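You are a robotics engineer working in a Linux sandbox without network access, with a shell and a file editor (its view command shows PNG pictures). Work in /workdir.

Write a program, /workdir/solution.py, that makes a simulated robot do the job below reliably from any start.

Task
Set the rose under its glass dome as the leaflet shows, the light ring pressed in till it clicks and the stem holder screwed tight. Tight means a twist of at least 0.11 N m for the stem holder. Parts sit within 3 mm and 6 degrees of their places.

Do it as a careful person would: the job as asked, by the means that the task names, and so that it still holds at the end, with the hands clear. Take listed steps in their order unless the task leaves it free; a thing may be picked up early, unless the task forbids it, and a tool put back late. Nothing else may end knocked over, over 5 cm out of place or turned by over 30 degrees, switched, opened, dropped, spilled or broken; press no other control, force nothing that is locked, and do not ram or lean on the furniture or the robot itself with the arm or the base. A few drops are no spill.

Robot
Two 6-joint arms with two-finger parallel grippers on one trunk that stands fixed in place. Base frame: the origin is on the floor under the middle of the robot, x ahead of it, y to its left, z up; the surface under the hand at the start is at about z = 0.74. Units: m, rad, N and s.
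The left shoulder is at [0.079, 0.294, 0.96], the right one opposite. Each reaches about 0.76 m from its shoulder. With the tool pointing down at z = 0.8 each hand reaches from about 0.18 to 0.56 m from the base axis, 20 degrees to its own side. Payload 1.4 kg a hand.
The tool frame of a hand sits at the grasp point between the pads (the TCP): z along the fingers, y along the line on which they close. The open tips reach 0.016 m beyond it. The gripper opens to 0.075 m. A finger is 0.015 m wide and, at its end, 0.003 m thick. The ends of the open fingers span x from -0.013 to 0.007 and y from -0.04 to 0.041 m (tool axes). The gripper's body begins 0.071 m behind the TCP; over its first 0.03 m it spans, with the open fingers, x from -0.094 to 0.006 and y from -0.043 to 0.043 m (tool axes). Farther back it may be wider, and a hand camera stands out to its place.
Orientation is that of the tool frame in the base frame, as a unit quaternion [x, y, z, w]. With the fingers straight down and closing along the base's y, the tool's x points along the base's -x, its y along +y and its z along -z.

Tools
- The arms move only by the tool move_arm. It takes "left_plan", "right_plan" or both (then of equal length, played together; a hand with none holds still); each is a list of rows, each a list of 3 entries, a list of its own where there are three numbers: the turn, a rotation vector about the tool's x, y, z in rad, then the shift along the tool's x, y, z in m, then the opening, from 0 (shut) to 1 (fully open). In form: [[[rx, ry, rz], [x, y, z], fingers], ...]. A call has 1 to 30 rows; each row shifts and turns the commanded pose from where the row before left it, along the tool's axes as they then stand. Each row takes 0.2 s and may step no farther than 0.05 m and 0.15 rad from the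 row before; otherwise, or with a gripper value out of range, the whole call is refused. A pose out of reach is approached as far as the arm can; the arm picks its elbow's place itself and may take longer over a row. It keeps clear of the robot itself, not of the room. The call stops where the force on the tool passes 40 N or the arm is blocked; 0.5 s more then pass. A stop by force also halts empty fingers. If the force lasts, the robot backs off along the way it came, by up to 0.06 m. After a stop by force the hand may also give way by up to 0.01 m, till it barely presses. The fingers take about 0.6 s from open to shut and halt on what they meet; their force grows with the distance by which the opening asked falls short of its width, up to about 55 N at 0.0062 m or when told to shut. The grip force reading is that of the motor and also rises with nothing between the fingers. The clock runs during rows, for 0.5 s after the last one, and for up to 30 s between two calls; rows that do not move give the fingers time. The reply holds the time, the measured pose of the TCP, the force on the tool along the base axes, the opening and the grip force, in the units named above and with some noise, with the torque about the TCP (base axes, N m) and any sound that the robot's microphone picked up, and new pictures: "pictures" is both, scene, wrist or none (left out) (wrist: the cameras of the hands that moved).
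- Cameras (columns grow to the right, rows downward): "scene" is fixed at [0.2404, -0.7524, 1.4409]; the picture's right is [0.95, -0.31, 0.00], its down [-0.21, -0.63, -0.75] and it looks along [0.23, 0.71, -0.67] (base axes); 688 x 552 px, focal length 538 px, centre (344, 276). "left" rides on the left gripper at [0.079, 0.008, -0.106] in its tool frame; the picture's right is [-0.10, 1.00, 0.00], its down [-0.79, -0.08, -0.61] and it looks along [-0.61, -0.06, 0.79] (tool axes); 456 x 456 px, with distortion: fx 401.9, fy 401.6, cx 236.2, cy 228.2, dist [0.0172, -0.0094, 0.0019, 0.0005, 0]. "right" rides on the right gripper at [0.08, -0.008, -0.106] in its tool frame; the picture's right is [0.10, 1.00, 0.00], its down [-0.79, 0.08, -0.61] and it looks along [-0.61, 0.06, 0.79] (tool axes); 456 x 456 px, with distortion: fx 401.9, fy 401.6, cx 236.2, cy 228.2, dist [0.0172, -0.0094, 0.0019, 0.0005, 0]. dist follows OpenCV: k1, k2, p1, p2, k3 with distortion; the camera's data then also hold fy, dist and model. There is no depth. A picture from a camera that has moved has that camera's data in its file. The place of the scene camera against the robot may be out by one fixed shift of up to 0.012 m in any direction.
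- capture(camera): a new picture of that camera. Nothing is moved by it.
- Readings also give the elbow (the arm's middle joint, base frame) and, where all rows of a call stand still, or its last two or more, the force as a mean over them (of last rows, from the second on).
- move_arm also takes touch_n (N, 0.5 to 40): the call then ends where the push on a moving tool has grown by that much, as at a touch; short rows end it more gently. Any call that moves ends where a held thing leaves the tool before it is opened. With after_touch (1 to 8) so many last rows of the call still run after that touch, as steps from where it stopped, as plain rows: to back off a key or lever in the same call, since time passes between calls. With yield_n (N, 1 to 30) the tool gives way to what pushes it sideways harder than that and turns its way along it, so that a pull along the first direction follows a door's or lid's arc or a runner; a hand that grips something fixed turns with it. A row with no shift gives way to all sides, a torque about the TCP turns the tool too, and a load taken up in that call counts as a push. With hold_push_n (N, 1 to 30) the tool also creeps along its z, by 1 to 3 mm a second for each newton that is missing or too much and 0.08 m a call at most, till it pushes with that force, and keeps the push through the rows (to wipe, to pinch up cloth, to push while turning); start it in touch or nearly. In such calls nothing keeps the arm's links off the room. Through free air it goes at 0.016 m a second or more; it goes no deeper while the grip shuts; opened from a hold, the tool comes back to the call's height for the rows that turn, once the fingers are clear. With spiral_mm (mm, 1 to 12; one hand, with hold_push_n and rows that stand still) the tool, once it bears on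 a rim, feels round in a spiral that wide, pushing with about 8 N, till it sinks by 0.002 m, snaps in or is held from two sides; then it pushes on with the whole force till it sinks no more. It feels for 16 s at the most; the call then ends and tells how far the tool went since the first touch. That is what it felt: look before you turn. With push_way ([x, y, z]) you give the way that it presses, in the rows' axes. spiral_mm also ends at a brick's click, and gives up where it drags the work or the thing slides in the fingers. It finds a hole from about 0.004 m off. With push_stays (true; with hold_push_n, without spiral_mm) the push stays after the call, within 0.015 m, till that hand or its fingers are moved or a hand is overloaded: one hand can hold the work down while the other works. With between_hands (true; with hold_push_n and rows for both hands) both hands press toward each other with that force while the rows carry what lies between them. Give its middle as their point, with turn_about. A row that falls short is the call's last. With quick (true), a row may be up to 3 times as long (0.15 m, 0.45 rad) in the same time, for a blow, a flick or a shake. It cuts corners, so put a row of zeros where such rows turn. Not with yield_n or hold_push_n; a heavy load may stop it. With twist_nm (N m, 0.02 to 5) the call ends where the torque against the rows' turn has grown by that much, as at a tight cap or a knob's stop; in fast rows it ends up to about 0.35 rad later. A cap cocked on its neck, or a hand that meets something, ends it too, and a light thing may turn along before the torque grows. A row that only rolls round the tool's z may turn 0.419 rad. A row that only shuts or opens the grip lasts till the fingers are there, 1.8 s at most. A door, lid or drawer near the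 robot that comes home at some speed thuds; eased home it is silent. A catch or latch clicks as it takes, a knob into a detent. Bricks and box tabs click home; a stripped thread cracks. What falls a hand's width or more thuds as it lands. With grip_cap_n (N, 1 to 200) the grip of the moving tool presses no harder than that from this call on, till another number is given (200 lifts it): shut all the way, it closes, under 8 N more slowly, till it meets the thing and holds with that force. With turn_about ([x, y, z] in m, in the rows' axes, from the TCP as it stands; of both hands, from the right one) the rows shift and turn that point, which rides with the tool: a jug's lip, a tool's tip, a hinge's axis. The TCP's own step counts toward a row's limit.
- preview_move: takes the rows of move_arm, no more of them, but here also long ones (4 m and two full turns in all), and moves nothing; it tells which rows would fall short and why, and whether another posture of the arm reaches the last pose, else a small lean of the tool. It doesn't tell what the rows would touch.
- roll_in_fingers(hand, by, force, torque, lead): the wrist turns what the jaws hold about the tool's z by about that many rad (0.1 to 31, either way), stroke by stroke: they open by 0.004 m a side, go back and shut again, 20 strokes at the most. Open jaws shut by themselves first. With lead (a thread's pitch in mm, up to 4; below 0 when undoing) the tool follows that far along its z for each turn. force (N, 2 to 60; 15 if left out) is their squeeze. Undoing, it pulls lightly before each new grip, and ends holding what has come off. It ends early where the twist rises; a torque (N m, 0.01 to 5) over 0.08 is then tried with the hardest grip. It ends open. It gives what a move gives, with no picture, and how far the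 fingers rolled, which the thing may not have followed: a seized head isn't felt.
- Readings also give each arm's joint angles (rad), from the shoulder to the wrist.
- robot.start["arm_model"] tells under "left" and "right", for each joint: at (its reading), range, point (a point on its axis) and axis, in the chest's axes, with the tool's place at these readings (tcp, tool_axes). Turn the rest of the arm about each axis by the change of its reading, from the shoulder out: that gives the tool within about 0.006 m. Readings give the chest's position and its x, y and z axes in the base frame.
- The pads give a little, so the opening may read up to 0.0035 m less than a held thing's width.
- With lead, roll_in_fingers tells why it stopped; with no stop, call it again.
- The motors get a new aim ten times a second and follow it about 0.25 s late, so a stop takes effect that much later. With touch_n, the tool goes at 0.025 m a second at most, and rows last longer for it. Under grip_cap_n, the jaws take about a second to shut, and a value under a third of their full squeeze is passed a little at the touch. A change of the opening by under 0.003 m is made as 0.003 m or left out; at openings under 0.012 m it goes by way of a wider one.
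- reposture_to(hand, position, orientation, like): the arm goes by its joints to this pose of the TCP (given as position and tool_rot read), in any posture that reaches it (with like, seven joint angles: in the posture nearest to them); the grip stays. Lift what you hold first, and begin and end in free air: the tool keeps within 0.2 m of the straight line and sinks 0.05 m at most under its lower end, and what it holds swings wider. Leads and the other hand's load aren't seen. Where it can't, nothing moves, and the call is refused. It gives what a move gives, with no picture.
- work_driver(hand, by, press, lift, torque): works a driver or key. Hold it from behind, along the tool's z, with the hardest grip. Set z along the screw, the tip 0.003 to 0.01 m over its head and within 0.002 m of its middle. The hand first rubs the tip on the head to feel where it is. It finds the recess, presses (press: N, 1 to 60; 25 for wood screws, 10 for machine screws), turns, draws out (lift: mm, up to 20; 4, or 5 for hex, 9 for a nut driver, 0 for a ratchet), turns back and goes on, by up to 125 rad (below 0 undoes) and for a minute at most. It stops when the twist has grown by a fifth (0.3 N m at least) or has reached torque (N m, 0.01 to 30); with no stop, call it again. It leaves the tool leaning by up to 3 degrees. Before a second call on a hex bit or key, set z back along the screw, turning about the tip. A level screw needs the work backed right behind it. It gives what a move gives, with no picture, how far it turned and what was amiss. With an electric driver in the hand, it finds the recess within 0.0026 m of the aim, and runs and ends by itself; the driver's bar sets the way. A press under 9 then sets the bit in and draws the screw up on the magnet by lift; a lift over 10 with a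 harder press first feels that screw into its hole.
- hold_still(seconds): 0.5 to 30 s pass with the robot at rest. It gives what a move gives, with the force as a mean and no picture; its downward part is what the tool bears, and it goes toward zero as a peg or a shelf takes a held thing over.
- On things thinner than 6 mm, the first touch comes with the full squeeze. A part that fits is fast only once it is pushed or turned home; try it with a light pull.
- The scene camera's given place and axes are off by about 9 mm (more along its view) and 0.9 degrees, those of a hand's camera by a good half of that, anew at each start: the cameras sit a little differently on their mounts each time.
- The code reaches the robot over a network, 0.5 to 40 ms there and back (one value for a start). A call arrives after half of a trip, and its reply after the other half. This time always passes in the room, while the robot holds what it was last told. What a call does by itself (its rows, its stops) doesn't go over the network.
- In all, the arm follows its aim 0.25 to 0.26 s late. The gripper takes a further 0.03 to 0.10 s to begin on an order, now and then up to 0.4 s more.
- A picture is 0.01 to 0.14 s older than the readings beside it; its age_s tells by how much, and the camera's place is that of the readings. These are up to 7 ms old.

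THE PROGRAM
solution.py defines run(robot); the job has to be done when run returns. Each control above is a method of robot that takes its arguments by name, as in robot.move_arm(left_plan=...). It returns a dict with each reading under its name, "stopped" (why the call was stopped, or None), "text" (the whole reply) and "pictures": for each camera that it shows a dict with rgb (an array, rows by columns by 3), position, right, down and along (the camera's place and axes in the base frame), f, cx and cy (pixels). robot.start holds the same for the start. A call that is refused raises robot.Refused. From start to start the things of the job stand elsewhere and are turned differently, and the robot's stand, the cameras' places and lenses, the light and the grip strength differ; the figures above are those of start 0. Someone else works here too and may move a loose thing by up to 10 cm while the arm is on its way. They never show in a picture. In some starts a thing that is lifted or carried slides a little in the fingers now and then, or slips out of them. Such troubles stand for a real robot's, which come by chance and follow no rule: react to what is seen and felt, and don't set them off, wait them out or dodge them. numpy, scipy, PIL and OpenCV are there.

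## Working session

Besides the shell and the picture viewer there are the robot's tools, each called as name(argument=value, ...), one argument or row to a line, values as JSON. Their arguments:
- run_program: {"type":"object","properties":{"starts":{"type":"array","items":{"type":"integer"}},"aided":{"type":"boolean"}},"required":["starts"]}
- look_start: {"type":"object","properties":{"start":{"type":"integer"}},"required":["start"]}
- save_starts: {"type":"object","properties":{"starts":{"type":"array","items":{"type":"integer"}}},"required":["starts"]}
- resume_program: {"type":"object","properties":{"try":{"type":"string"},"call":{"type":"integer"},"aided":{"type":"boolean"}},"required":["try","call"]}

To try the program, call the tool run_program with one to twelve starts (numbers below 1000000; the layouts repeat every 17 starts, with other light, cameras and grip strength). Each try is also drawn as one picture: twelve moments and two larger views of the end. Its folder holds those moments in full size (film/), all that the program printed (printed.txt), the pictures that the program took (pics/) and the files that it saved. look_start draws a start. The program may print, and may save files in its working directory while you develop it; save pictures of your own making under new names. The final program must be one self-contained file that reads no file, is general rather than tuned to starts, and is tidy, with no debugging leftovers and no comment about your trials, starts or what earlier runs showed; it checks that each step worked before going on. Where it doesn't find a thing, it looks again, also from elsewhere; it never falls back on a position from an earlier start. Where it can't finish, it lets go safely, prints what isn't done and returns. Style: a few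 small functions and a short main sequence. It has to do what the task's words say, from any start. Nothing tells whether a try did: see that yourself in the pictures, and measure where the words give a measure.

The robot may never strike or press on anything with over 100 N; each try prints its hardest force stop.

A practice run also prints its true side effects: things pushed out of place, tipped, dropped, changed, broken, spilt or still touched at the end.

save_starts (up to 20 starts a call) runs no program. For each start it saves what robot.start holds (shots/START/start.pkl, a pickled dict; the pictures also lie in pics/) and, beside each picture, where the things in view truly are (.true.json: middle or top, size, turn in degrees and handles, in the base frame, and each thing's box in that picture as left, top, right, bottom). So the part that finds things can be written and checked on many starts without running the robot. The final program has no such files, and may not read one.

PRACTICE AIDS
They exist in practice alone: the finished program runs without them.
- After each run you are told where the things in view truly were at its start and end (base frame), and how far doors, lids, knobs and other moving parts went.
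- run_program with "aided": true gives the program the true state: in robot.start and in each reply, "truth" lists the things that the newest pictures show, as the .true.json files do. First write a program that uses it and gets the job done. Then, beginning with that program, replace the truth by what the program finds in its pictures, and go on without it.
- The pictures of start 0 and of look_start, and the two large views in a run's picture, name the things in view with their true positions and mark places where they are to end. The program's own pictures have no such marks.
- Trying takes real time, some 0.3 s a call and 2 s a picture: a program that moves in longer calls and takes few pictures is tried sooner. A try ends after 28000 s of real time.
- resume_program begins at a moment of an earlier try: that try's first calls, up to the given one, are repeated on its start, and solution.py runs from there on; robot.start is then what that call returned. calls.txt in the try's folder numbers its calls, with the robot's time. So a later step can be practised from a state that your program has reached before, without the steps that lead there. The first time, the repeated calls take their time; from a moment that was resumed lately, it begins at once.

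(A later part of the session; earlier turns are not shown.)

```bash
cd /workdir && cat src/a_geom.py src/b_vision.py
```

```text
"""Assemble the rose keepsake as its leaflet shows.

The hands first map the table and calibrate themselves on the plinth. Each part is then found
by fitting its outline in the hand cameras, picked up, lined up while both cameras watch, seated
and checked. Poses are 4x4 matrices in the base frame, often stacked; lengths are in metres.
"""
import cv2
import numpy as np
from numpy import radians
from numpy.linalg import inv, norm
from scipy.spatial.distance import cdist
from scipy.spatial.transform import Rotation

TABLE = 0.74


class Trouble(Exception):
    """A step did not work out."""


# ---------------------------------------------------------------- geometry

def turn(i, j, angle):
    T = np.zeros(np.shape(angle) + (4, 4)) + np.eye(4)
    T[..., i, i] = T[..., j, j] = np.cos(angle)
    T[..., j, i], T[..., i, j] = np.sin(angle), -np.sin(angle)
    return T


def rx(angle):
    return turn(1, 2, angle)


def ry(angle):
    return turn(2, 0, angle)


def rz(angle):
    return turn(0, 1, angle)


def at(x=0.0, y=0.0, z=0.0):
    T = np.zeros(np.broadcast(x, y, z).shape + (4, 4)) + np.eye(4)
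    T[..., 0, 3], T[..., 1, 3], T[..., 2, 3] = x, y, z
    return T


def pose(rotation, position):
    T = at(*position)
    T[:3, :3] = rotation
    return T


def nudge(step):
    """The pose for a shift and a rotation vector."""
    return pose(cv2.Rodrigues(np.array(step[3:6], float))[0], step[:3])


def step_of(T):
    return np.r_[T[:3, 3], Rotation.from_matrix(T[:3, :3]).as_rotvec()]


def apply(T, points):
    moved = np.atleast_2d(points) @ T[..., :3, :3].swapaxes(-1, -2) + T[..., None, :3, 3]
    return moved[..., 0, :] if np.ndim(points) == 1 else moved


def heading(vector):
    return np.arctan2(vector[..., 1], vector[..., 0])


def lean(T):
    """Angle between the z axis of a pose and the vertical."""
    return np.arccos(np.clip(T[..., 2, 2], -1, 1))


def pointing(yaw, tilt):
    """A tool that points down, faces `yaw` and is tipped that way by `tilt`, camera underneath."""
    return rz(yaw) @ ry(np.pi - tilt)


def combinations(*axes):
    return [a.ravel() for a in np.meshgrid(*axes, indexing="ij")]


def around(step):
    """Angles all round, so many degrees apart."""
    return radians(np.arange(0, 360, step))


def lathe(*profile, n=36):
    """Points of a round body, from (radius, height) pairs in mm."""
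    a = np.arange(n) * 2 * np.pi / n
    return np.vstack([np.c_[r * np.cos(a), r * np.sin(a), np.full(n, z)] for r, z in profile]) / 1000


def block(xs, ys, zs):
    """Corners of a box, from its extents in mm."""
    return np.transpose(combinations(xs, ys, zs)) / 1000


# ---------------------------------------------------------------- arm kinematics

LOWEST = np.array([-2.5, -1.536, -1.05, -3.1, -1.536, -2.059])
HIGHEST = np.array([2.5, 2.059, 1.483, -0.035, 1.536, 2.059])
UPPER_ARM, FOREARM, WRIST = 0.264, (0.245, 0, 0.06), 0.074
FLANGE = at(-0.044, 0, -0.1663) @ ry(np.pi)


def shoulder(side):
    """Where an arm stands; side is 1 for the left arm, -1 for the right."""
    return np.array([0.06, 0.3 * side, 0.96])


def links(side, q):
    """Frames of the six joints and of the tool."""
    q = np.moveaxis(q, -1, 0)
    frames = [at(*shoulder(side)) @ rz(q[0])]
    for link in (at(0.02) @ ry(q[1]), at(z=UPPER_ARM) @ ry(q[2]), at(*FOREARM) @ ry(q[3]),
                 at(z=-WRIST) @ rx(q[4]), rz(q[5]), FLANGE):
        frames.append(frames[-1] @ link)
    return np.array(frames)


def joints_for(side, T):
    """Joint angles that put the tool at T; with a stretched elbow where the arm is too short."""
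    flange = T @ inv(FLANGE)
    centre = flange[..., :3, 3] - shoulder(side)
    R = rz(-heading(centre)) @ flange
    pitch = np.arctan2(R[..., 0, 2], R[..., 2, 2])
    out = norm(centre[..., :2], axis=-1) - 0.02 + WRIST * np.sin(pitch)
    up = centre[..., 2] + WRIST * np.cos(pitch)
    forearm = norm(FOREARM)
    bend = np.arccos(np.clip((out ** 2 + up ** 2 - UPPER_ARM ** 2 - forearm ** 2) / (2 * UPPER_ARM * forearm), -1, 1))
    upper = np.arctan2(out, up) - np.arctan2(forearm * np.sin(bend), UPPER_ARM + forearm * np.cos(bend))
    elbow = bend - np.arctan2(FOREARM[0], FOREARM[2])
    return np.stack([heading(centre), upper, elbow, pitch - upper - elbow,
                     -np.arcsin(np.clip(R[..., 1, 2], -1, 1)), np.arctan2(R[..., 1, 0], R[..., 1, 1])], -1)


def joint_room(q):
    """How far the joints are from their limits and from a stretched elbow."""
    return np.minimum(q - LOWEST, HIGHEST - q).min(-1)


def sag(side, q):
    """How far elbow and wrist bend under the weight of the hand."""
    frames = links(side, q)
    weight = apply(frames[6], (-0.044, 0, -0.12))
    bent = np.zeros(np.shape(q))
    for joint, axis, softness in ((2, 1, 0.035), (3, 1, 0.13), (4, 0, 0.13)):
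        way, lever = frames[joint][..., :2, axis], weight[..., :2] - frames[joint][..., :2, 3]
        bent[..., joint] = softness * (way[..., 1] * lever[..., 0] - way[..., 0] * lever[..., 1])
    return bent


# ---------------------------------------------------------------- pictures

def tint(rgb):
    """Log red/green and log green/blue relative to the table's wood, and log brightness."""
    level = np.log(rgb + 8)
    return level[..., 0] - level[..., 1] - 0.14, level[..., 1] - level[..., 2] - 0.28, level[..., 1]


def balanced(rgb):
    """The picture, smoothed and rid of the camera's colour cast where it shows enough of the table."""
    rgb = cv2.GaussianBlur(rgb.astype(np.float32), (0, 0), 0.7)
    a, b, l = tint(rgb[::4, ::4])
    wood = (np.abs(a) < 0.12) & (np.abs(b) < 0.12) & (l > 4.9)
    if wood.sum() > 500:
        rgb *= np.exp([-np.median(a[wood]), 0, np.median(b[wood])]).astype(np.float32)
    return rgb


# For each material: a score that is high on it, and the score at which it begins.
MATERIALS = {
    "brass": (lambda a, b, l: b + 2 * np.minimum(a, 0) - 2 * np.maximum(a - 0.35, 0), 0.36),
    "green": (lambda a, b, l: 0.15 * np.minimum(b, 0.8) - a, 0.22),
    "red": (lambda a, b, l: a - 0.5 * b, 0.4),
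    "marble": (lambda a, b, l: -b - np.maximum(4.4 - l, 0), 0.1),
    "black": (lambda a, b, l: 0.5 * (4.6 - l) - np.hypot(a + 0.14, b + 0.28), -0.08),
    "finger": (lambda a, b, l: 5 - l, 0.5),
    "hole": (lambda a, b, l: 5 - l, 1.1),
    "oak": (lambda a, b, l: 1.5 * a + 0.25 * (5.2 - l), 0.14),
    "glass": (lambda a, b, l: -l, None),
    "table": (lambda a, b, l: -np.maximum(np.hypot(a, b), 0.2 * (5.3 - l)), -0.08),
    "wood": (lambda a, b, l: -np.hypot(a - 0.05, 0.7 * (b - 0.11)), -0.17),
}


def sample(image, uv):
    flat = uv.reshape(-1, 2).astype(np.float32)
    rows = np.resize(flat, (len(flat) // 256 + 1, 256, 2))
    values = cv2.remap(image, rows, None, cv2.INTER_LINEAR, borderMode=cv2.BORDER_REPLICATE)
    return values.reshape(-1, *image.shape[2:])[:len(flat)].reshape(uv.shape[:-1] + image.shape[2:])


def fill(image, points, value):
    cv2.fillConvexPoly(image, cv2.convexHull(np.round(np.clip(points, -2e4, 2e4)).astype(np.int32)), value)


def disc(radius):
    return cv2.getStructuringElement(cv2.MORPH_ELLIPSE, (2 * radius + 1,) * 2)


class View:
    """One picture of a hand camera, with the state of both arms when it was taken."""

    def __init__(self, hand, picture):
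        self.hand, self.q, self.width = hand, hand.q, hand.width
        self.arms = [(arm, arm.q, arm.width) for arm in (hand, hand.other)]
        self.focal = np.array([picture["f"], picture.get("fy", picture["f"])])
        self.centre = np.array([picture["cx"], picture["cy"]]) - 0.5
        self.lens = np.array(picture.get("dist", np.zeros(5)), float)
        self.rgb, self.masks = balanced(picture["rgb"]), {}
        self.place()

    def place(self):
        """Put the camera where the present calibration has it, and mask the robot."""
        self.pose = self.hand.camera(self.q)
        self.clear = np.ones(self.rgb.shape[:2], np.uint8)
        self.clear[int(self.project(apply(self.hand.frames(self.q)[6], (7e-3, 0, -0.062)))[1]):] = 0
        for arm, q, width in self.arms:
            pieces = [apply(arm.frames(q)[6], finger) for finger in both_fingers(FINGER, width)]
            if arm is not self.hand:
                pieces += [centre + radius * BALL for centre, radius in zip(*arm.balls(q, width)) if radius > 0.0095]
            for piece in pieces:
                if ((piece - self.pose[:3, 3]) @ self.pose[:3, 2]).min() > 0.02:
                    fill(self.clear, self.project(piece), 0)
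        self.clear = cv2.erode(self.clear, disc(2), borderValue=0)

    def pixels(self, points):
        """Pixels of points that are given in the camera's frame."""
        xy = points[..., :2] / np.maximum(points[..., 2:], 1e-3)
        x, y = xy[..., 0], xy[..., 1]
        r = np.minimum(x * x + y * y, 1.5)
        k1, k2, p1, p2 = self.lens[:4]
        skew = np.stack([2 * p1 * x * y + p2 * (r + 2 * x * x), p1 * (r + 2 * y * y) + 2 * p2 * x * y], -1)
        return (xy * (1 + k1 * r + k2 * r * r)[..., None] + skew) * self.focal + self.centre

    def project(self, points):
        return self.pixels((points - self.pose[:3, 3]) @ self.pose[:3, :3])

    def sees(self, uv):
        return sample(self.clear, uv) > 0

    def on_level(self, uv, z):
        """The point at height z that is seen at a pixel."""
        ray = self.pose[:3, :3] @ np.r_[(uv - self.centre) / self.focal, 1]
        return self.pose[:3, 3] + ray * (z - self.pose[2, 3]) / min(ray[2], -0.02)

    def shows(self, material):
        if material not in self.masks:
            score, threshold = MATERIALS[material]
            self.masks[material] = (score(*tint(self.rgb)) > threshold).astype(np.uint8)
        return self.masks[material]


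# ---------------------------------------------------------------- fitting shapes to pictures

def outline(view, C, corners, gap):
    """Points along the outline of a convex piece at pose C in the camera, with their normals."""
    uv = view.pixels(apply(C, corners))
    first = cv2.convexHull(uv.astype(np.float32), returnPoints=False).ravel()
    second = np.roll(first, -1)
    edge = uv[second] - uv[first]
    length = norm(edge, axis=1) + 1e-9
    run = np.r_[0, np.cumsum(length)]
    along = np.arange(gap / 2, run[-1], max(gap, run[-1] / 200))
    k = np.searchsorted(run, along) - 1
    share = ((along - run[k]) / length[k])[:, None]
    points = corners[first[k]] * (1 - share) + corners[second[k]] * share
    return points, np.c_[edge[k, 1], -edge[k, 0]] / length[k, None]


def find_edges(view, uv, normal, material, reach):
    """Offsets along the normals at which the material ends, and which of them are sound."""
    score, threshold = MATERIALS[material]
    t = np.arange(-reach - 3, reach + 3.1, 0.5)
    profile = score(*tint(sample(view.rgb, uv[:, None] + normal[:, None] * t[:, None])))
    if threshold is not None:
        profile = np.clip(profile, threshold - 0.4, threshold + 0.4)
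    fall = (profile[:, :-6] - profile[:, 6:]) * np.exp(-0.35 * (t[3:-3] / reach) ** 2)
    rough = t[6:-6][fall[:, 3:-3].argmax(1)]
    across = uv[:, None] + normal[:, None] * (rough[:, None] + np.arange(-3, 3.1, 0.5))[..., None]
    colours = sample(view.rgb, across)
    inner, outer = colours[:, :2].mean(1), colours[:, -2:].mean(1)
    jump = (inner - outer)[:, None]
    cover = np.clip(((colours - outer[:, None]) * jump).sum(-1) / ((jump ** 2).sum(-1) + 1), 0, 1)
    within, beyond = score(*tint(inner)), score(*tint(outer))
    sound = view.sees(across).all(1) & (within - beyond > 0.08)
    if material not in ("glass", "oak"):
        sound &= (within > threshold) & (beyond < threshold)
    if material == "marble":
        sound &= (tint(outer)[1] < 0.2) & (tint(outer)[2] > 4.4)
    return rough + cover.sum(1) / 2 - 3.25, sound


def find_lines(view, uv, normal, width, reach):
    """Offsets along the normals of a dark line on a pale ground, and which of them are sound."""
    def green(offsets):
        return sample(view.rgb, uv[:, None] + normal[:, None] * offsets[..., None])[..., 1] + 8

    t = np.tile(np.arange(-reach, reach + 0.1, 0.5), (len(uv), 1))
    side = width[:, None] + 1.5
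    depth = np.minimum(green(t + side), green(t - side)) * 3 / (green(t) + green(t + side / 4) + green(t - side / 4))
    rough = t[0][depth.argmax(1)]
    across = rough[:, None] + np.linspace(-1, 1, 25) * (side + 0.5)
    level = green(across)
    dip = np.clip(1 - level / np.linspace(level[:, 0], level[:, -1], 25).T, 0, 1)
    dip = np.clip(dip / (dip.max(1, keepdims=True) + 1e-6) - 0.3, 0, 0.4) + 1e-9
    yellow = tint(sample(view.rgb, uv[:, None] + normal[:, None] * across[..., None]))[1].max(1)
    sound = (depth.max(1) > 1.2) & (level[:, [0, -1]].min(1) > 83) & (yellow < 0.2)
    return (dip * across).sum(1) / dip.sum(1), sound & view.sees(uv + normal * rough[:, None])


def outside(uv, hulls):
    """Which pixels lie clear of some convex polygons."""
    clear = np.ones(len(uv), bool)
    for hull in hulls:
        near = ((uv > hull.min((0, 1)) - 2) & (uv < hull.max((0, 1)) + 2)).all(1) & clear
        clear[near] = [cv2.pointPolygonTest(hull, p, True) < -1.5 for p in uv[near].tolist()]
    return clear


def match_shape(view, T, shape, reach, behind=()):
    """A shape's visible outline points, their normals, where the picture has them, which of them
    are sound, and how many points the whole outline has.

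    A shape is a list of convex pieces, each with its material. `behind` lists solids that may hide it.
    """
    C = inv(view.pose) @ T
    shape = shape if C[2, 3] > 0.05 else []
    hulls = [(kind, corners, cv2.convexHull(view.pixels(apply(C, corners)).astype(np.float32)))
             for kind, corners in shape]
    covers = [cv2.convexHull(view.project(solid).astype(np.float32)) for solid in behind]
    found, total = [(np.zeros((0, 3)), np.zeros((0, 2)), np.zeros((0, 2)), np.zeros(0, bool))], 1
    for material, corners in shape:
        points, normal = outline(view, C, corners, 2.5)
        uv = view.pixels(apply(C, points))
        bare = outside(uv, [hull for kind, other, hull in hulls if kind == material and other is not corners])
        total += bare.sum()
        bare &= view.sees(uv)
        bare[bare] = outside(uv[bare], covers)
        points, normal, uv = points[bare], normal[bare], uv[bare]
        if not len(uv):
            continue
        if material == "groove":
            width = np.abs(((view.pixels(apply(C, points * (1.06, 1.06, 1))) - uv) * normal).sum(1))
            offset, sound = find_lines(view, uv, normal, width, reach)
        else:
            offset, sound = find_edges(view, uv, normal, material, reach)
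        found.append((points, normal, uv + normal * offset[:, None], sound))
    return [np.concatenate(column) for column in zip(*found)] + [total]


class Fit:
    """The pose at which a shape best matches some views.

    `spread` is how far the true pose may be from the guess, in mm and degrees along the guess's axes.
    `whole` is the part of the outline that is in sight, `share` the part of that which the pictures
    confirm, `count` the number of such points. `free` is the pose with little regard to the guess.
    """

    def __init__(self, views, shape, guess, spread, reaches=(10, 6, 4, 3), behind=()):
        prior = np.diag(np.r_[np.array(spread[:3]) / 1000, radians(spread[3:])] ** -2.0)
        x = np.zeros(6)
        for reach in reaches:
            matches = [match_shape(view, guess @ nudge(x), shape, reach, behind) for view in views]
            for _ in range(3):
                miss, slope = self.linearise(views, matches, guess, x)
                weight = 0.5 / (1 + (miss / max(0.7, reach / 3)) ** 2)
                self.information, pull = slope.T @ (slope * weight[:, None]), slope.T @ (weight * miss)
                self.free = guess @ nudge(x - np.linalg.solve(self.information + prior / 9, pull + prior @ x / 9))
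                x = x - np.linalg.solve(self.information + prior, pull + prior @ x)
            if not len(miss):
                break
        visible = sum(len(match[0]) for match in matches)
        self.pose, self.count = guess @ nudge(x), int((np.abs(miss) < 1.5).sum())
        self.share, self.whole = self.count / max(1, visible), visible / sum(match[4] for match in matches)

    @staticmethod
    def linearise(views, matches, guess, x):
        poses = guess @ np.array([nudge(x + step) for step in 1e-5 * np.eye(7, 6, -1)])
        misses = np.concatenate([((view.project(apply(poses, points[ok])) - target[ok]) * normal[ok]).sum(-1)
                                 for view, (points, normal, target, ok, _) in zip(views, matches)], -1)
        return misses[0], (misses[1:] - misses[0]).T / 1e-5
```

```bash
cd /workdir && cat src/c_hand.py src/d_shapes.py
```

```text
# ---------------------------------------------------------------- hands

STROKE = 0.075
CAMERA = {"left": nudge([0.0794, 0.0078, -0.1071, -0.4968, -0.5476, 1.6017]),
          "right": nudge([0.0798, -0.0078, -0.1061, -0.5338, -0.4839, 1.4167])}
FINGERTIP = np.array([[7, 0, 16], [7, 2.7, 16], [-3.9, 0, 16], [-16.4, 0, 2.1], [-30.3, 0, -19.3],
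                      [7, 7.4, -10.1], [7, 0, -30]]) / 1000
FINGER = np.vstack([FINGERTIP, np.array([[-70, 0, -66], [7, 0, -66], [7, 20, -42], [7, 25, -66]]) / 1000])
BALL = lathe((0, -1), (0.71, -0.71), (1, 0), (0.71, 0.71), (0, 1), n=8) * 1000

# Balls (x, y, z, radius) that cover a finger, the rest of the hand and the forearm.
FINGER_BALLS = np.array([[4, 1.5, 13, 3], [-2, 1.5, 12, 3], [3, 3, 0, 4], [-13, 3, 0, 4], [2, 4, -15, 5],
                         [-26, 4, -18, 5], [-1, 8, -35, 9], [-44, 6, -37, 7], [-2, 16, -55, 9],
                         [-65, 8, -52, 9]]) / 1000
HAND_BALLS = np.array([[x, y, -82, 18] for x in (-80, -44, -8) for y in (-29, 0, 29)]
                      + [[-44, 0, z, 33] for z in (-115, -150, -180)]
                      + [[20, 0, -120, 10], [50, 0, -120, 10], [87, -6, -116, 19], [87, 6, -116, 19]]) / 1000
FOREARM_BALLS = np.array([[x, 0, 60 * min(1, x / 80), 40] for x in (0, 60, 120, 180, 245)]) / 1000


def both_fingers(points, width):
    left = points + np.eye(points.shape[1])[1] * width / 2
    return left, left * (1, -1, 1, 1)[:points.shape[1]]


class Hand:
    """One arm. `trim` holds its joint offsets, the shift of its base and that of its camera."""

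    def __init__(self, robot, name):
        self.robot, self.name, self.side = robot, name, 1 if name == "left" else -1
        self.trim, self.opening, self.other, self.load, self.finger_sights = np.zeros(15), 1.0, None, None, []
        self.note(robot.start)
        self.aim = self.first = self.q

    def note(self, reply):
        self.reply = reply
        rotation = Rotation.from_quat(reply[self.name + "_tool_rot"]).as_matrix()
        self.q = joints_for(self.side, pose(rotation, reply[self.name + "_position"]))
        self.width = reply[self.name + "_gripper_width"]
        self.force = np.array(reply[self.name + "_contact_force"])

    def frames(self, q, trim=None):
        """Where the joints and the tool truly are at the readings q."""
        trim = self.trim if trim is None else trim
        return at(*trim[6:9]) @ links(self.side, q + trim[:6] + sag(self.side, q))

    def camera(self, q, trim=None):
        trim = self.trim if trim is None else trim
        return self.frames(q, trim)[6] @ CAMERA[self.name] @ nudge(trim[9:])

    @property
    def pose(self):
        return self.frames(self.q)[6]

    def solve(self, T):
        """The readings at which the tool truly is at T, and how much room the joints then have."""
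        true = joints_for(self.side, at(*-self.trim[6:9]) @ T)
        q = true - self.trim[:6]
        q = q - sag(self.side, q)
        return q, np.minimum(joint_room(true), joint_room(q))

    def balls(self, q, width):
        """Centres and radii of balls that cover the arm; the four at the fingertips come first."""
        hand = np.vstack([np.stack(both_fingers(FINGER_BALLS, width), 1).reshape(-1, 4), HAND_BALLS])
        frames = self.frames(q)
        centres = np.concatenate([apply(frames[6], hand[:, :3]), apply(frames[2], FOREARM_BALLS[:, :3])], -2)
        return centres, np.r_[hand[:, 3], FOREARM_BALLS[:, 3]]

    def rows_to(self, q, pace):
        """Rows that take the aim straight through joint space to q."""
        count = int(np.ceil(max(np.abs(q - self.aim).sum() / 0.14, 1)))
        while True:
            poses = links(self.side, np.linspace(self.aim, q, count + 1))[6]
            steps = inv(poses[:-1]) @ poses[1:]
            if norm(steps[:, :3, 3], axis=1).max() <= pace:
                self.aim = q
                return [[step[3:].tolist(), step[:3].tolist(), self.opening] for step in map(step_of, steps)]
            count += 1

    def play(self, rows, rest=2, **options):
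        rows = rows + [[[0, 0, 0], [0, 0, 0], self.opening]] * rest
        for first in range(0, len(rows), 30):
            self.note(self.robot.move_arm(**{self.name + "_plan": rows[first:first + 30]}, **options))
            if self.reply["stopped"]:
                self.aim = self.q.copy()
                raise Trouble(f"the {self.name} arm was {self.reply['stopped']}")

    def follow(self, path, pace=0.035, rest=2):
        """Run through a list of joint readings."""
        self.play([row for q in path for row in self.rows_to(q, pace)], rest)

    def line(self, start, end):
        """Joint readings along the straight way between two poses."""
        step = step_of(inv(start) @ end)
        count = int(max(norm(step[:3]) / 0.015, norm(step[3:]) / 0.1)) + 1
        path, room = self.solve(np.array([start @ nudge(step * (k + 1) / count) for k in range(count)]))
        if room.min() < 0:
            raise Trouble(f"out of the {self.name} arm's reach")
        return path

    def settle(self, T, within=0.0005, tries=5):
        """Work off what friction in the joints leaves of the way to T."""
        goal = self.line(T, T)[0]
        for _ in range(tries):
            miss = step_of(inv(self.pose) @ T)
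            if norm(miss[:3]) < within and norm(miss[3:]) < 0.012:
                return
            self.follow([self.aim + 0.8 * (goal - self.q)], rest=1)

    def slide(self, T, pace=0.02, within=0.001):
        """Go straight to T."""
        self.follow(self.line(self.pose, T), pace)
        self.settle(T, within)

    def open(self, width):
        self.opening = float(np.clip(width / STROKE, 0, 1))
        self.play([], 4)

    def shut(self, force):
        self.opening = 0.0
        self.play([], 8, grip_cap_n=force)

    def look(self):
        return View(self, self.robot.capture(camera=self.name)["pictures"][self.name])


# ---------------------------------------------------------------- the things on the table

def leaf(x_side, y_side):
    base, tip = np.array([9.4, 4.1, 1.6]), np.array([35.7, 15.9, 6.2])
    widths = ((0, 0.3), (0.15, 0.75), (0.38, 1), (0.6, 0.85), (0.8, 0.48), (1, 0))
    return np.array([base + (tip - base) * along + np.multiply(edge, wide) for along, wide in widths
                     for edge in ((-4.2, 9.4, 1.8), (4.2, -9.4, 1.8))]) * (x_side, y_side, 1) / 1000


def plate_outline(foot):
    return np.vstack([block((-20, 20), (-1.5, 1.5), (foot, 22)), block((-16, 16), (-1.5, 1.5), (27,))])


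class Place:
    """A spot on the table where a thing may be, how sure that is, and the sightings of it."""

    def __init__(self, spot, rest, belief=0.0):
        self.spot, self.rest, self.belief, self.sightings = level(spot), rest, belief, []


class Thing:
    """Something that is recognised by its shape; the first piece's material is what it is sought by.

    `rests` are the ways in which it can lie on the table, each a pose and the turn about the
    vertical, in degrees, after which it looks the same again. A thing that is held or built in
    has a `carrier` and a pose `offset` from it.
    """

    def __init__(self, name, shape, *rests):
        self.name, self.shape, self.rests = name, shape, rests
        self.places, self.carrier, self.offset = [], None, None
        self.corners = np.vstack([corners for _, corners in shape])
        self.radius = norm(apply(rests[0][0], self.corners)[:, :2], axis=1).max()

    @property
    def place(self):
        return max(self.places, key=lambda place: place.belief, default=None)

    @property
    def pose(self):
        if self.carrier:
            return self.carrier.pose @ self.offset
        return self.place.spot @ self.place.rest[0] if self.places else None

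    def lying(self, rest):
        """The shape as it rests on the table."""
        return [(material, apply(rest[0], corners)) for material, corners in self.shape]

    def solids(self):
        return [apply(self.pose, corners) for _, corners in self.shape]


def level(T):
    """The pose on the table's top that lies under T and faces the same way."""
    return at(T[0, 3], T[1, 3], TABLE) @ rz(heading(T[:3, 0]))


def make_things():
    upright = np.eye(4)
    cap = [(47.85 * np.cos(a), 99.6 + 41.6 * np.sin(a)) for a in np.linspace(0, 1.4, 7)]
    bloom = (8.7, 47), (16, 51), (19.9, 57), (21.3, 64), (19.4, 72), (16.6, 79), (9.7, 84)
    things = [
        Thing("plinth", [("marble", lathe((68, 4), (68, 26), (66.8, 27.3), n=72)),
                         ("groove", lathe((46.65, 26.8), n=72)),
                         ("brass", block((-23.3, 23.3), (-60.4, -51.7), (27.3, 35.7))),
                         ("brass", lathe((2.6, 30), (2.6, 52.5), (1.6, 53.5), n=16))], (upright, 360)),
        Thing("dome", [("brass", lathe((10.6, 151.9), (10.6, 162.4), (6.9, 165))),
                       ("brass", lathe((10.5, 137.4), (10.5, 141.4))),
                       ("glass", lathe((47.85, 0), *cap, n=48))], (upright, 0)),
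        Thing("ring", [("black", lathe((29.1, 0), (29.1, 11.8), n=48))], (upright, 0)),
        Thing("moss", [("green", lathe((18.9, 0), (18.9, 20.1), (15.2, 24)))], (upright, 0)),
        Thing("sprig", [("green", lathe((10.5, 0), (10.5, 14.8)))]
              + [("green", leaf(x, y)) for x in (1, -1) for y in (1, -1)], (upright, 180)),
        Thing("rose", [("red", lathe(*bloom, n=24)), ("green", lathe((1, 0), (2.5, 3), (3, 36), n=16)),
                       ("green", lathe((3, 36), (7, 44), n=16))],
              (at(z=0.021) @ ry(np.pi / 2) @ at(z=-0.065), 360)),
        Thing("holder", [("brass", lathe((12.9, 0), (12.9, 10.7))), ("brass", lathe((6.8, 10.7), (6.8, 33.9)))],
              (at(z=0.0118) @ ry(radians(104.5)) @ at(z=-0.014), 360), (upright, 0)),
        Thing("plate", [("brass", plate_outline(6)), ("oak", block((-35, 35), (-25, 25), (-12, 8)))],
              (at(z=0.012), 180)),
        Thing("rose block", [("hole", lathe((4, 30), n=12)), ("oak", block((-30, 30), (-30, 30), (0, 30)))],
              (upright, 90))]
    return {thing.name: thing for thing in things}


def blobs(view, shape):
    """Places on the table at which a patch of a shape's colour has about the right size."""
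    material = shape[0][0]
    corners = np.vstack([corners for kind, corners in shape if kind == material])
    mask = cv2.morphologyEx(view.shows(material), cv2.MORPH_CLOSE, disc(2)) * view.clear
    _, _, stats, centres = cv2.connectedComponentsWithStats(mask)
    for area, uv in zip(stats[1:, 4], centres[1:]):
        if area > 20:
            point = view.on_level(uv, TABLE + corners[:, 2].mean())
            whole = cv2.contourArea(cv2.convexHull(view.project(corners + (*point[:2], TABLE)).astype(np.float32)))
            if 0.2 * whole < area < 1.7 * whole and norm(point - view.pose[:3, 3]) < 0.6 and norm(point[:2]) < 0.9:
                yield point[:2]


def rough_spot(view, shape, point, radius, period):
    """The spot near a point at which the inside of a shape best falls on its colours."""
    shifts = np.linspace(-0.25, 0.25, 5) * radius
    x, y, yaw = combinations(shifts, shifts, radians(np.arange(0, max(period, 1), 10)))
    spots = at(point[0] + x, point[1] + y, TABLE) @ rz(yaw)
    score = -np.hypot(x, y)
    for material, corners in shape:
        if material not in ("groove", "glass"):
            inner = corners[::len(corners) // 20 + 1] * 0.8 + corners.mean(0) * 0.2
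            uv = view.project(apply(spots, inner))
            score = score + np.where(view.sees(uv), sample(view.shows(material), uv), 0.4).mean(1)
    return spots[score.argmax()]


def track(view, thing, others, slack=2.0):
    """Weigh a thing's possible places by a view; the fit of the likeliest, if the view confirms it.

    slack is how far off the camera may be, in mm.
    """
    def fit_at(spot, rest):
        near = norm(spot[:2, 3] - view.pose[:2, 3])
        hiding = [solid for other in others if other.name != "dome" for solid in other.solids()
                  if norm(solid[:, :2].mean(0) - view.pose[:2, 3]) < near or other.carrier is thing]
        spread = (10 + slack, 10 + slack, slack, slack / 4, slack / 4, 12 if rest[1] else 0.01)
        return Fit([view], thing.lying(rest), spot, spread, (14, 10, 6, 4, 3), hiding)

    def confirms(fit):
        return fit.share > 0.55 and fit.count > 20 and fit.whole > 0.3

    fits = {place: fit_at(place.spot, place.rest) for place in thing.places}
    for rest in thing.rests:
        shape = thing.lying(rest)
        for point in blobs(view, shape):
            taken = [(other.pose, other.radius * 0.8) for other in others]
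            taken += [(fit.pose, thing.radius) for fit in fits.values() if confirms(fit) and fit.share > 0.7]
            if all(norm(T[:2, 3] - point) > radius for T, radius in taken):
                fit = fit_at(rough_spot(view, shape, point, thing.radius, rest[1]), rest)
                if confirms(fit):
                    same = [place for place in fits if place.rest is rest and alike(place, fit.pose, slack)]
                    fits[same[0] if same else Place(fit.pose, rest)] = fit
    for place, fit in fits.items():
        if confirms(fit):
            place.belief = min(place.belief + fit.count * fit.share ** 3, 300)
            place.sightings.append(Sighting(view, fit, thing.radius))
        elif fit.whole > 0.6:
            place.belief *= 0.25 if fit.share < 0.4 else 0.7
    thing.places = [place for place in fits if place.belief > 3]
    return fits[thing.place] if thing.places and confirms(fits[thing.place]) else None


def alike(place, spot, slack):
    """Whether a spot is the same as a place, but for the error of the camera."""
    period = radians(place.rest[1] or 1)
    turned = (heading(spot[:3, 0]) - heading(place.spot[:3, 0]) + period / 2) % period - period / 2
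    return norm(spot[:2, 3] - place.spot[:2, 3]) < 0.014 + slack * 0.002 and abs(turned) < 0.3
```

```bash
cd /workdir && cat src/e_calib.py src/f_map.py dev/hook.py dev/off.py dev/exp3.py tmp/t9.py tools.py
```

```text
# ---------------------------------------------------------------- calibration

TRIM_SPREAD = np.r_[radians([1, 1, 1, 4, 3, 3]), 0.02, 0.02, 0.015, 0.004, 0.004, 0.005, radians([0.3] * 3)]


class Sighting:
    """A fitted pose in a camera's frame, with weights for how far it can be trusted."""

    def __init__(self, view, fit, radius):
        self.hand, self.q, self.seen = view.hand, view.q, inv(view.pose) @ fit.free
        ray = np.r_[inv(self.seen)[:3, 3], 0, 0, 0]
        floor = np.diag([0.0006] * 3 + [0.004] * 3) ** 2 + np.outer(ray, ray) * (norm(ray) / radius / 1500) ** 2
        self.weight = np.linalg.cholesky(inv(inv(fit.information + np.eye(6)) + floor)).T


def sight_fingers(view):
    """Note where the camera has the two fingertips."""
    view.clear[:] = 1
    shape = [("finger", tip) for tip in both_fingers(FINGERTIP, view.width)]
    fit = Fit([view], shape, view.hand.frames(view.q)[6], (5, 5, 5, 0.2, 0.2, 0.2), (30, 22, 14, 8, 5, 3, 3))
    if fit.count > 50:
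        view.hand.finger_sights.append(Sighting(view, fit, 0.05))
    view.place()


def weighted_misses(errors, sightings, periods=None):
    """Shift and turn of each of some poses, weighted as its sighting says."""
    if periods is not None:
        errors = errors @ rz(-np.round(heading(errors[:, :3, 0]) / periods) * periods)
    steps = np.c_[errors[:, :3, 3], Rotation.from_matrix(errors[:, :3, :3]).as_rotvec()]
    return np.einsum("nij,nj->ni", [sighting.weight for sighting in sightings], steps).ravel()


def calibrate(hands, places):
    """Find the trims of the hands, and the places, that best explain all sightings."""
    def misses(x):
        spots, out, priors = x[15 * len(hands):].reshape(-1, 3), [], []
        spots = at(spots[:, 0], spots[:, 1], TABLE) @ rz(spots[:, 2])
        for hand, trim in zip(hands, x[:15 * len(hands)].reshape(-1, 15)):
            pairs = [(k, s) for k, place in enumerate(places) for s in place.sightings if s.hand is hand]
            if pairs:
                index, sightings = map(list, zip(*pairs))
                seen = hand.camera(np.array([s.q for s in sightings]), trim) @ [s.seen for s in sightings]
                periods = radians([places[k].rest[1] or 1e-3 for k in index])
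                out.append(weighted_misses(inv(seen) @ spots[index], sightings, periods))
            if hand.finger_sights:
                seen = CAMERA[hand.name] @ nudge(trim[9:]) @ [s.seen for s in hand.finger_sights]
                out.append(weighted_misses(inv(seen), hand.finger_sights))
            drift = hand.frames(hand.first, trim)[6] - links(hand.side, hand.first)[6]
            priors += [trim / TRIM_SPREAD, drift[:3, 3] / 0.006]
        priors = np.concatenate(priors + [(x - start)[15 * len(hands):]])
        return np.concatenate(out + [priors]), len(priors)

    x = start = np.concatenate([hand.trim for hand in hands]
                               + [(*place.spot[:2, 3], heading(place.spot[:3, 0])) for place in places])
    for tolerance in (30, 6, 2.5):
        miss, firm = misses(x)
        slope = np.array([(misses(x + 1e-6 * e)[0] - miss) / 1e-6 for e in np.eye(len(x))]).T
        step = np.zeros(len(x))
        for _ in range(6):
            weight = 1 / (1 + ((miss + slope @ step) / tolerance) ** 2)
            weight[-firm:] = 1
            step = -np.linalg.solve(slope.T @ (slope * weight[:, None]), slope.T @ (weight * miss))
        x = x + step
    for hand, trim in zip(hands, x[:15 * len(hands)].reshape(-1, 15)):
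        hand.trim = trim
    for place, (px, py, yaw) in zip(places, x[15 * len(hands):].reshape(-1, 3)):
        place.spot = at(px, py, TABLE) @ rz(yaw)


# ---------------------------------------------------------------- obstacles

CELL, CORNER, CELLS = 0.003, np.array([0.0, -0.75]), (330, 500)
GROUND = np.stack(np.meshgrid(*[CORNER[k] + CELL * np.arange(CELLS[k]) for k in (0, 1)], indexing="ij"), -1)


def cells_of(points):
    """Column and row in the maps."""
    return ((points[..., :2] - CORNER) / CELL)[..., ::-1]


def read(image, points):
    column, row = np.moveaxis(np.round(cells_of(points)).astype(int), -1, 0)
    return image[..., np.clip(row, 0, CELLS[0] - 1), np.clip(column, 0, CELLS[1] - 1)]


def table_top(views):
    """Which cells lie on the table."""
    votes = np.zeros(CELLS)
    for view in views:
        uv = view.project(np.dstack([GROUND, np.full(CELLS, TABLE)]))
        votes += sample(view.shows("table") * view.clear, uv)
    bare = cv2.morphologyEx((votes > 0).astype(np.uint8), cv2.MORPH_OPEN, disc(4))
    _, labels, stats, _ = cv2.connectedComponentsWithStats(bare)
    top = np.zeros(CELLS, np.uint8)
    fill(top, np.argwhere(labels == 1 + stats[1:, 4].argmax())[:, ::-1], 1)
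    return top


def clutter_heights(views, things, top):
    """How high strange things stand on the table at the most, by carving away all that shows wood."""
    front = GROUND[top > 0][norm(GROUND[top > 0], axis=1).argmin()]
    region = np.zeros(CELLS, np.uint8)
    fill(region, cells_of(np.vstack([GROUND[top > 0], GROUND[top > 0] + 0.3 * front / norm(front)])), 1)
    ballots = []
    for view in views:
        known = np.zeros_like(view.clear)
        for solid in [solid for thing in things for solid in thing.solids()]:
            if ((solid - view.pose[:3, 3]) @ view.pose[:3, 2]).min() > 0.02:
                fill(known, view.project(solid), 1)
        ballots.append(np.where(view.shows("wood"), -2.5, np.where(cv2.dilate(known, disc(5)), -0.01, 1)) * view.clear)
    heights, solid = np.zeros(CELLS, np.float32), cv2.erode(region, disc(3)) > 0
    levels = (0.006, 0.02, 0.035, 0.05, 0.07, 0.09, 0.12, 0.15, 0.19, 0.23, 0.28)
    for height, above in zip(levels, levels[1:]):
        points = np.c_[GROUND[solid], np.full(solid.sum(), TABLE + height)]
        solid[solid] = sum(sample(ballot, view.project(points)) for view, ballot in zip(views, ballots)) >= 0
        solid = cv2.morphologyEx(solid.astype(np.uint8), cv2.MORPH_OPEN, disc(2)) > 0
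        heights[cv2.dilate(solid.astype(np.uint8), disc(1)) > 0] = TABLE + above
    return heights


class Obstacles:
    """A map of heights that tells how far points are from what stands on the table."""
    RINGS = (0, 1, 2, 3, 5, 7, 10, 14, 20, 28)

    def __init__(self, clutter, solids):
        heights = clutter.copy()
        heights[(GROUND[..., 0] < 0.165) & (np.abs(GROUND[..., 1]) < 0.42)] = 0.9
        for solid in solids:
            footprint = np.zeros(CELLS, np.uint8)
            fill(footprint, cells_of(solid), 1)
            heights = np.maximum(heights, footprint * np.float32(solid[:, 2].max()))
        layers = [heights]
        for grown in np.diff(self.RINGS):
            layers.append(cv2.dilate(layers[-1], disc(grown)))
        self.layers = np.array(layers)

    def distance(self, points):
        across = np.convolve(self.RINGS, (0.5, 0.5))[:-1] * CELL
        above = np.maximum(points[..., 2] - read(self.layers, points), 0)
        return np.minimum(np.hypot(across.reshape((-1,) + (1,) * (points.ndim - 1)), above).min(0), 0.09)




# ================================================================ DEV ONLY
import pickle, time, os, sys, traceback
np.set_printoptions(precision=2, suppress=True, linewidth=200)
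_log = open("log.txt", "a")
class Spy:
    """Counts calls, remembers truth."""
    def __init__(s, robot, n=0):
        s.r, s.n, s.start, s.truth = robot, n, robot.start, {}
        s.take(robot.start)
    def take(s, o):
        for t in o.get("truth") or []: s.truth[t["name"]] = t
        s.clock = o.get("clock", getattr(s, "clock", 0))
    def __getattr__(s, k):
        f = getattr(s.r, k)
        def g(**a):
            s.n += 1
            o = f(**a); s.take(o); s.last = o
            return o
        return g
SPY = [None]
def log(*a):
    print(f"[{SPY[0].n} {SPY[0].clock:.0f}s]", *a, file=_log, flush=True)
def mm(T):
    v = step_of(T); return np.r_[v[:3] * 1e3, np.degrees(v[3:])]
def keep(view, tag, **more):
    pickle.dump(dict(name=view.hand.name, q=view.q, width=view.width, trim=view.hand.trim.copy(), pose=view.pose,
                     picture=SPY[0].last["pictures"][view.hand.name], truth=dict(SPY[0].truth), **more), open(f"{tag}.pkl", "wb"))
"""Offline helpers: exec the sources, rebuild kept views."""
import sys,glob,pickle,time; sys.path.insert(0,'/workdir')
exec(''.join(open(f).read() for f in sorted(glob.glob('/workdir/src/*.py'))))
from tools import load,truth,save,sheet,zoom
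np.set_printoptions(precision=2,suppress=True,linewidth=180)
class FakeRobot:
    def __init__(s,start=0): s.start=load(start%17)
def pair(r):
    H={n:Hand(r,n) for n in('left','right')}; H['left'].other,H['right'].other=H['right'],H['left']; return H
def kept(path,hands=None,trim=True):
    o=pickle.load(open(path,'rb'))
    hands=hands or pair(FakeRobot()); h=hands[o['name']]
    h.other.q,h.other.width=o.get('other',(np.array([.6*h.other.side,-.3,.4,-.1,0,0]),.075))
    if trim and 'other_trim' in o: h.other.trim=o['other_trim'].copy()
    h.q,h.width=o['q'],o['width']
    if trim: h.trim=o['trim'].copy()
    v=View(h,o['picture']); v.raw=o['picture']['rgb']; v.truth=o['truth']; v.o=o
    return v
def mm(T):
    v=step_of(T); return np.r_[v[:3]*1e3,np.degrees(v[3:])]
def crop(v,centre,half,k,draw=(),flip=True):
    """Zoomed crop round a world point; draw: list of (pixels, colour)."""
    c=np.round(v.project(np.array(centre,float))).astype(int) if len(centre)==3 else np.array(centre)
    M=np.array([[k,0,-(c[0]-half)*k],[0,k,-(c[1]-half)*k]],float)
    im=cv2.warpAffine(v.raw,M,(int(2*half*k),int(2*half*k)),flags=cv2.INTER_CUBIC)
    for uv,col in draw:
        for p in np.atleast_2d(uv)@M[:,:2].T+M[:,2]:
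            if np.abs(p).max()<5000: cv2.circle(im,(int(round(p[0])),int(round(p[1]))),1,col,-1 if k>3 else 0)
    return np.ascontiguousarray(im[::-1,::-1]) if flip else im
def overlay(v,T,shape,reach=3):
    pts,n,tg,ok,_=match_shape(v,T,shape,reach); uv=v.project(apply(T,pts))
    return [(uv[ok],(0,255,255)),(uv[~ok],(255,0,255))]
def survey(s,run='007'):
    d=f'/workdir/runs/{run}_start{s}'; T,start=pickle.load(open(d+'/truth.pkl','rb')); trims,place=pickle.load(open(d+'/trim.pkl','rb'))
    r=FakeRobot(); r.start=start; hands=pair(r)
    for n in hands: hands[n].trim=trims[n]
    fs=[f for p in ('sl','cl','sr','cr') for f in sorted(glob.glob(d+f'/{p}[0-9].pkl'))]
    return [kept(f,hands,False) for f in fs],T,np.r_[np.array(place[:2])-T['marble plinth']['centre'][:2],0]
def best_views(vs,P,n=3):
    """Views that show the points clear of the fingers, nearest first."""
    out=[]
    for v in vs:
        uv=v.project(P)
        if v.sees(uv).all(): out.append((norm(v.pose[:3,3]-P.mean(0)),v))
    return [v for d,v in sorted(out,key=lambda x:x[0])[:n]]
def station(h, turn, r, z, tilt, roll=0):
    return at(.06, .3 * h.side, z) @ rz(radians(turn) * h.side) @ at(r) @ pointing(radians(roll) * h.side, radians(tilt))
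SURVEY = [(22, .33, .95, -5, 0), (-8, .30, .95, -5, 0), (-35, .33, .95, -5, 0), (-55, .38, .95, 0, 0), (-50, .42, .94, 0, 80),
          (-45, .44, .98, 15, 0), (-22, .44, .98, 15, 0), (0, .44, .98, 15, 0), (22, .44, .98, 15, 0), (5, .44, .94, 0, -70)]
def high_views(hand, target):
    yaw, tilt, side, d = combinations(around(20), radians(np.arange(-20, 41, 10)), radians([-20, 0, 20]), np.arange(.24, .5, .03))
    R = pointing(yaw, tilt) @ rx(side) @ CAMERA[hand.name]; R[:, :3, 3] = 0
    T = at(*target) @ R @ at(0, .15 * d, -d) @ inv(CAMERA[hand.name])
    q, room = hand.solve(T); q, d = q[room > .1], d[room > .1]
    c, r = hand.balls(q, .075)
    ok = ((c[..., 2] - r).min(1) > .925) & (norm(c[..., :2], axis=-1).max(1) < .66) & (c[:, :36, 0].min(1) > .17)
    q, d = q[ok], d[ok]; chosen = [d.argmin()]
    for _ in range(5):
        chosen.append((cdist(q * [2, 1, 1, 1.5, 1.5, 1], q[chosen] * [2, 1, 1, 1.5, 1.5, 1]).min(1) - 6 * d).argmax())
    return q[chosen][q[chosen, 5].argsort()]
def run(robot):
    robot = SPY[0] = Spy(robot); T = robot.truth
    L, R = Hand(robot, "left"), Hand(robot, "right"); cal = Calibration([L, R])
    park = lambda h: h.follow([np.array([.6 * h.side, -.3, .4, -.1, 0, 0])])
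    park(R)
    for h in (L, R):
        for k, s in enumerate(SURVEY):
            q, room = h.solve(station(h, *s))
            if room < 0: log("no", s); continue
            h.follow([q]); keep(h.look(), f"s{h.name[0]}{k}")
        for k, q in enumerate(high_views(h, np.array(T["marble plinth"]["centre"]))):
            h.follow([q]); keep(h.look(), f"c{h.name[0]}{k}")
        park(h)
    pickle.dump((T, robot.start), open("truth.pkl", "wb"))
exec(open('/workdir/dev/off.py').read())
N=dict(plinth='marble plinth',dome='glass dome',ring='light ring',moss='moss cushion',sprig='leaf sprig',rose='rose head',holder='stem holder',plate='name plate'); N['rose block']='rose block'
ims=[]
for s in (0,1,2,3,4,5,7,8,10):
    vs,T,off=survey(s); t0=time.time(); hands=[vs[0].hand,vs[-1].hand]; things=make_things()
    for h in hands:
        h.trim=np.zeros(15); mine=[v for v in vs if v.hand is h]
        for v in mine: v.place()
        for v in mine[1:10:3]: sight_fingers(v)
        calibrate([h],[]); pl=make_things()['plinth']
        for v in mine: v.place(); track(v,pl,[],20)
        calibrate([h],[pl.place])
    t1=time.time()
    for v in vs:
        v.place()
        for th in things.values(): track(v,th,[o for o in things.values() if o is not th and o.places and o.place.belief>40])
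    t2=time.time(); calibrate(hands,[th.place for th in things.values() if th.places]); t3=time.time()
    for v in vs: v.place()
    top=table_top(vs); cl=clutter_heights(vs,[t for t in things.values() if t.places],top)
    line=''
    for n,th in things.items():
        if not th.places: line+=f' {n}:NONE'; continue
        c=apply(th.pose,(0,0,{'rose':.0425,'holder':.017}.get(n,0)))
        line+=f' {n[:5]}:%d,%d(%d/%d)'%(*((c[:2]-T[N[n]]['centre'][:2])*1e3).round(),th.place.belief,sorted([0]+[p.belief for p in th.places])[-2])
    print(s,'%.0f %.0f %.0f %.0f'%(t1-t0,t2-t1,t3-t2,time.time()-t3),line)
    O=Obstacles(cl,[x for t in things.values() if t.places for x in t.solids()])
    im=cv2.applyColorMap(np.clip((O.layers[0]-.72)*850,0,255).astype(np.uint8),cv2.COLORMAP_JET)[...,::-1].copy(); im[O.layers[0]==0]=0; im[(O.layers[0]==0)&(top>0)]=200
    ims.append(im[::-1,::-1][:290])
    pickle.dump(dict(trims=[h.trim for h in hands],top=top,clutter=cl,places={n:(t.place.spot,[r is t.place.rest for r in t.rests].index(True)) for n,t in things.items() if t.places}),open(f'/workdir/runs/007_start{s}/world.pkl','wb'))
save('/workdir/tmp/a.png',sheet(ims,3))
import pickle, json, numpy as np, cv2
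def load(s): return pickle.load(open(f'/workdir/shots/{s}/start.pkl','rb'))
def truth(s,cam='scene'): return {t['name']:t for t in json.load(open(f'/workdir/shots/{s}/pics/000_{cam}.true.json'))['things']}
def save(name,rgb): cv2.imwrite(name,np.ascontiguousarray(rgb[...,::-1]))
def sheet(ims,cols):
    h=max(i.shape[0] for i in ims); w=max(i.shape[1] for i in ims)
    rows=(len(ims)+cols-1)//cols
    o=np.zeros((rows*h,cols*w,3),np.uint8)
    for k,i in enumerate(ims): o[k//cols*h:k//cols*h+i.shape[0],k%cols*w:k%cols*w+i.shape[1]]=i
    return o
from scipy.spatial.transform import Rotation as Rot
np.set_printoptions(precision=4,suppress=True,linewidth=160)
def camK(p): return np.array([[p['f'],0,p['cx']],[0,p.get('fy',p['f']),p['cy']],[0,0,1.]]), np.array(p.get('dist',np.zeros(5)),float)
def camR(p):
    R=np.array([p['right'],p['down'],p['along']]).T
    return Rot.from_matrix(R).as_matrix()
def proj(p,X,R=None,t=None):
    K,D=camK(p); R=camR(p) if R is None else R; t=p['position'] if t is None else t
    Xc=(np.atleast_2d(X)-t)@R
    return cv2.projectPoints(Xc.reshape(-1,1,3),np.zeros(3),np.zeros(3),K,D)[0].reshape(-1,2)
def zoom(im,k): return cv2.resize(im,None,fx=k,fy=k,interpolation=cv2.INTER_CUBIC)
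```

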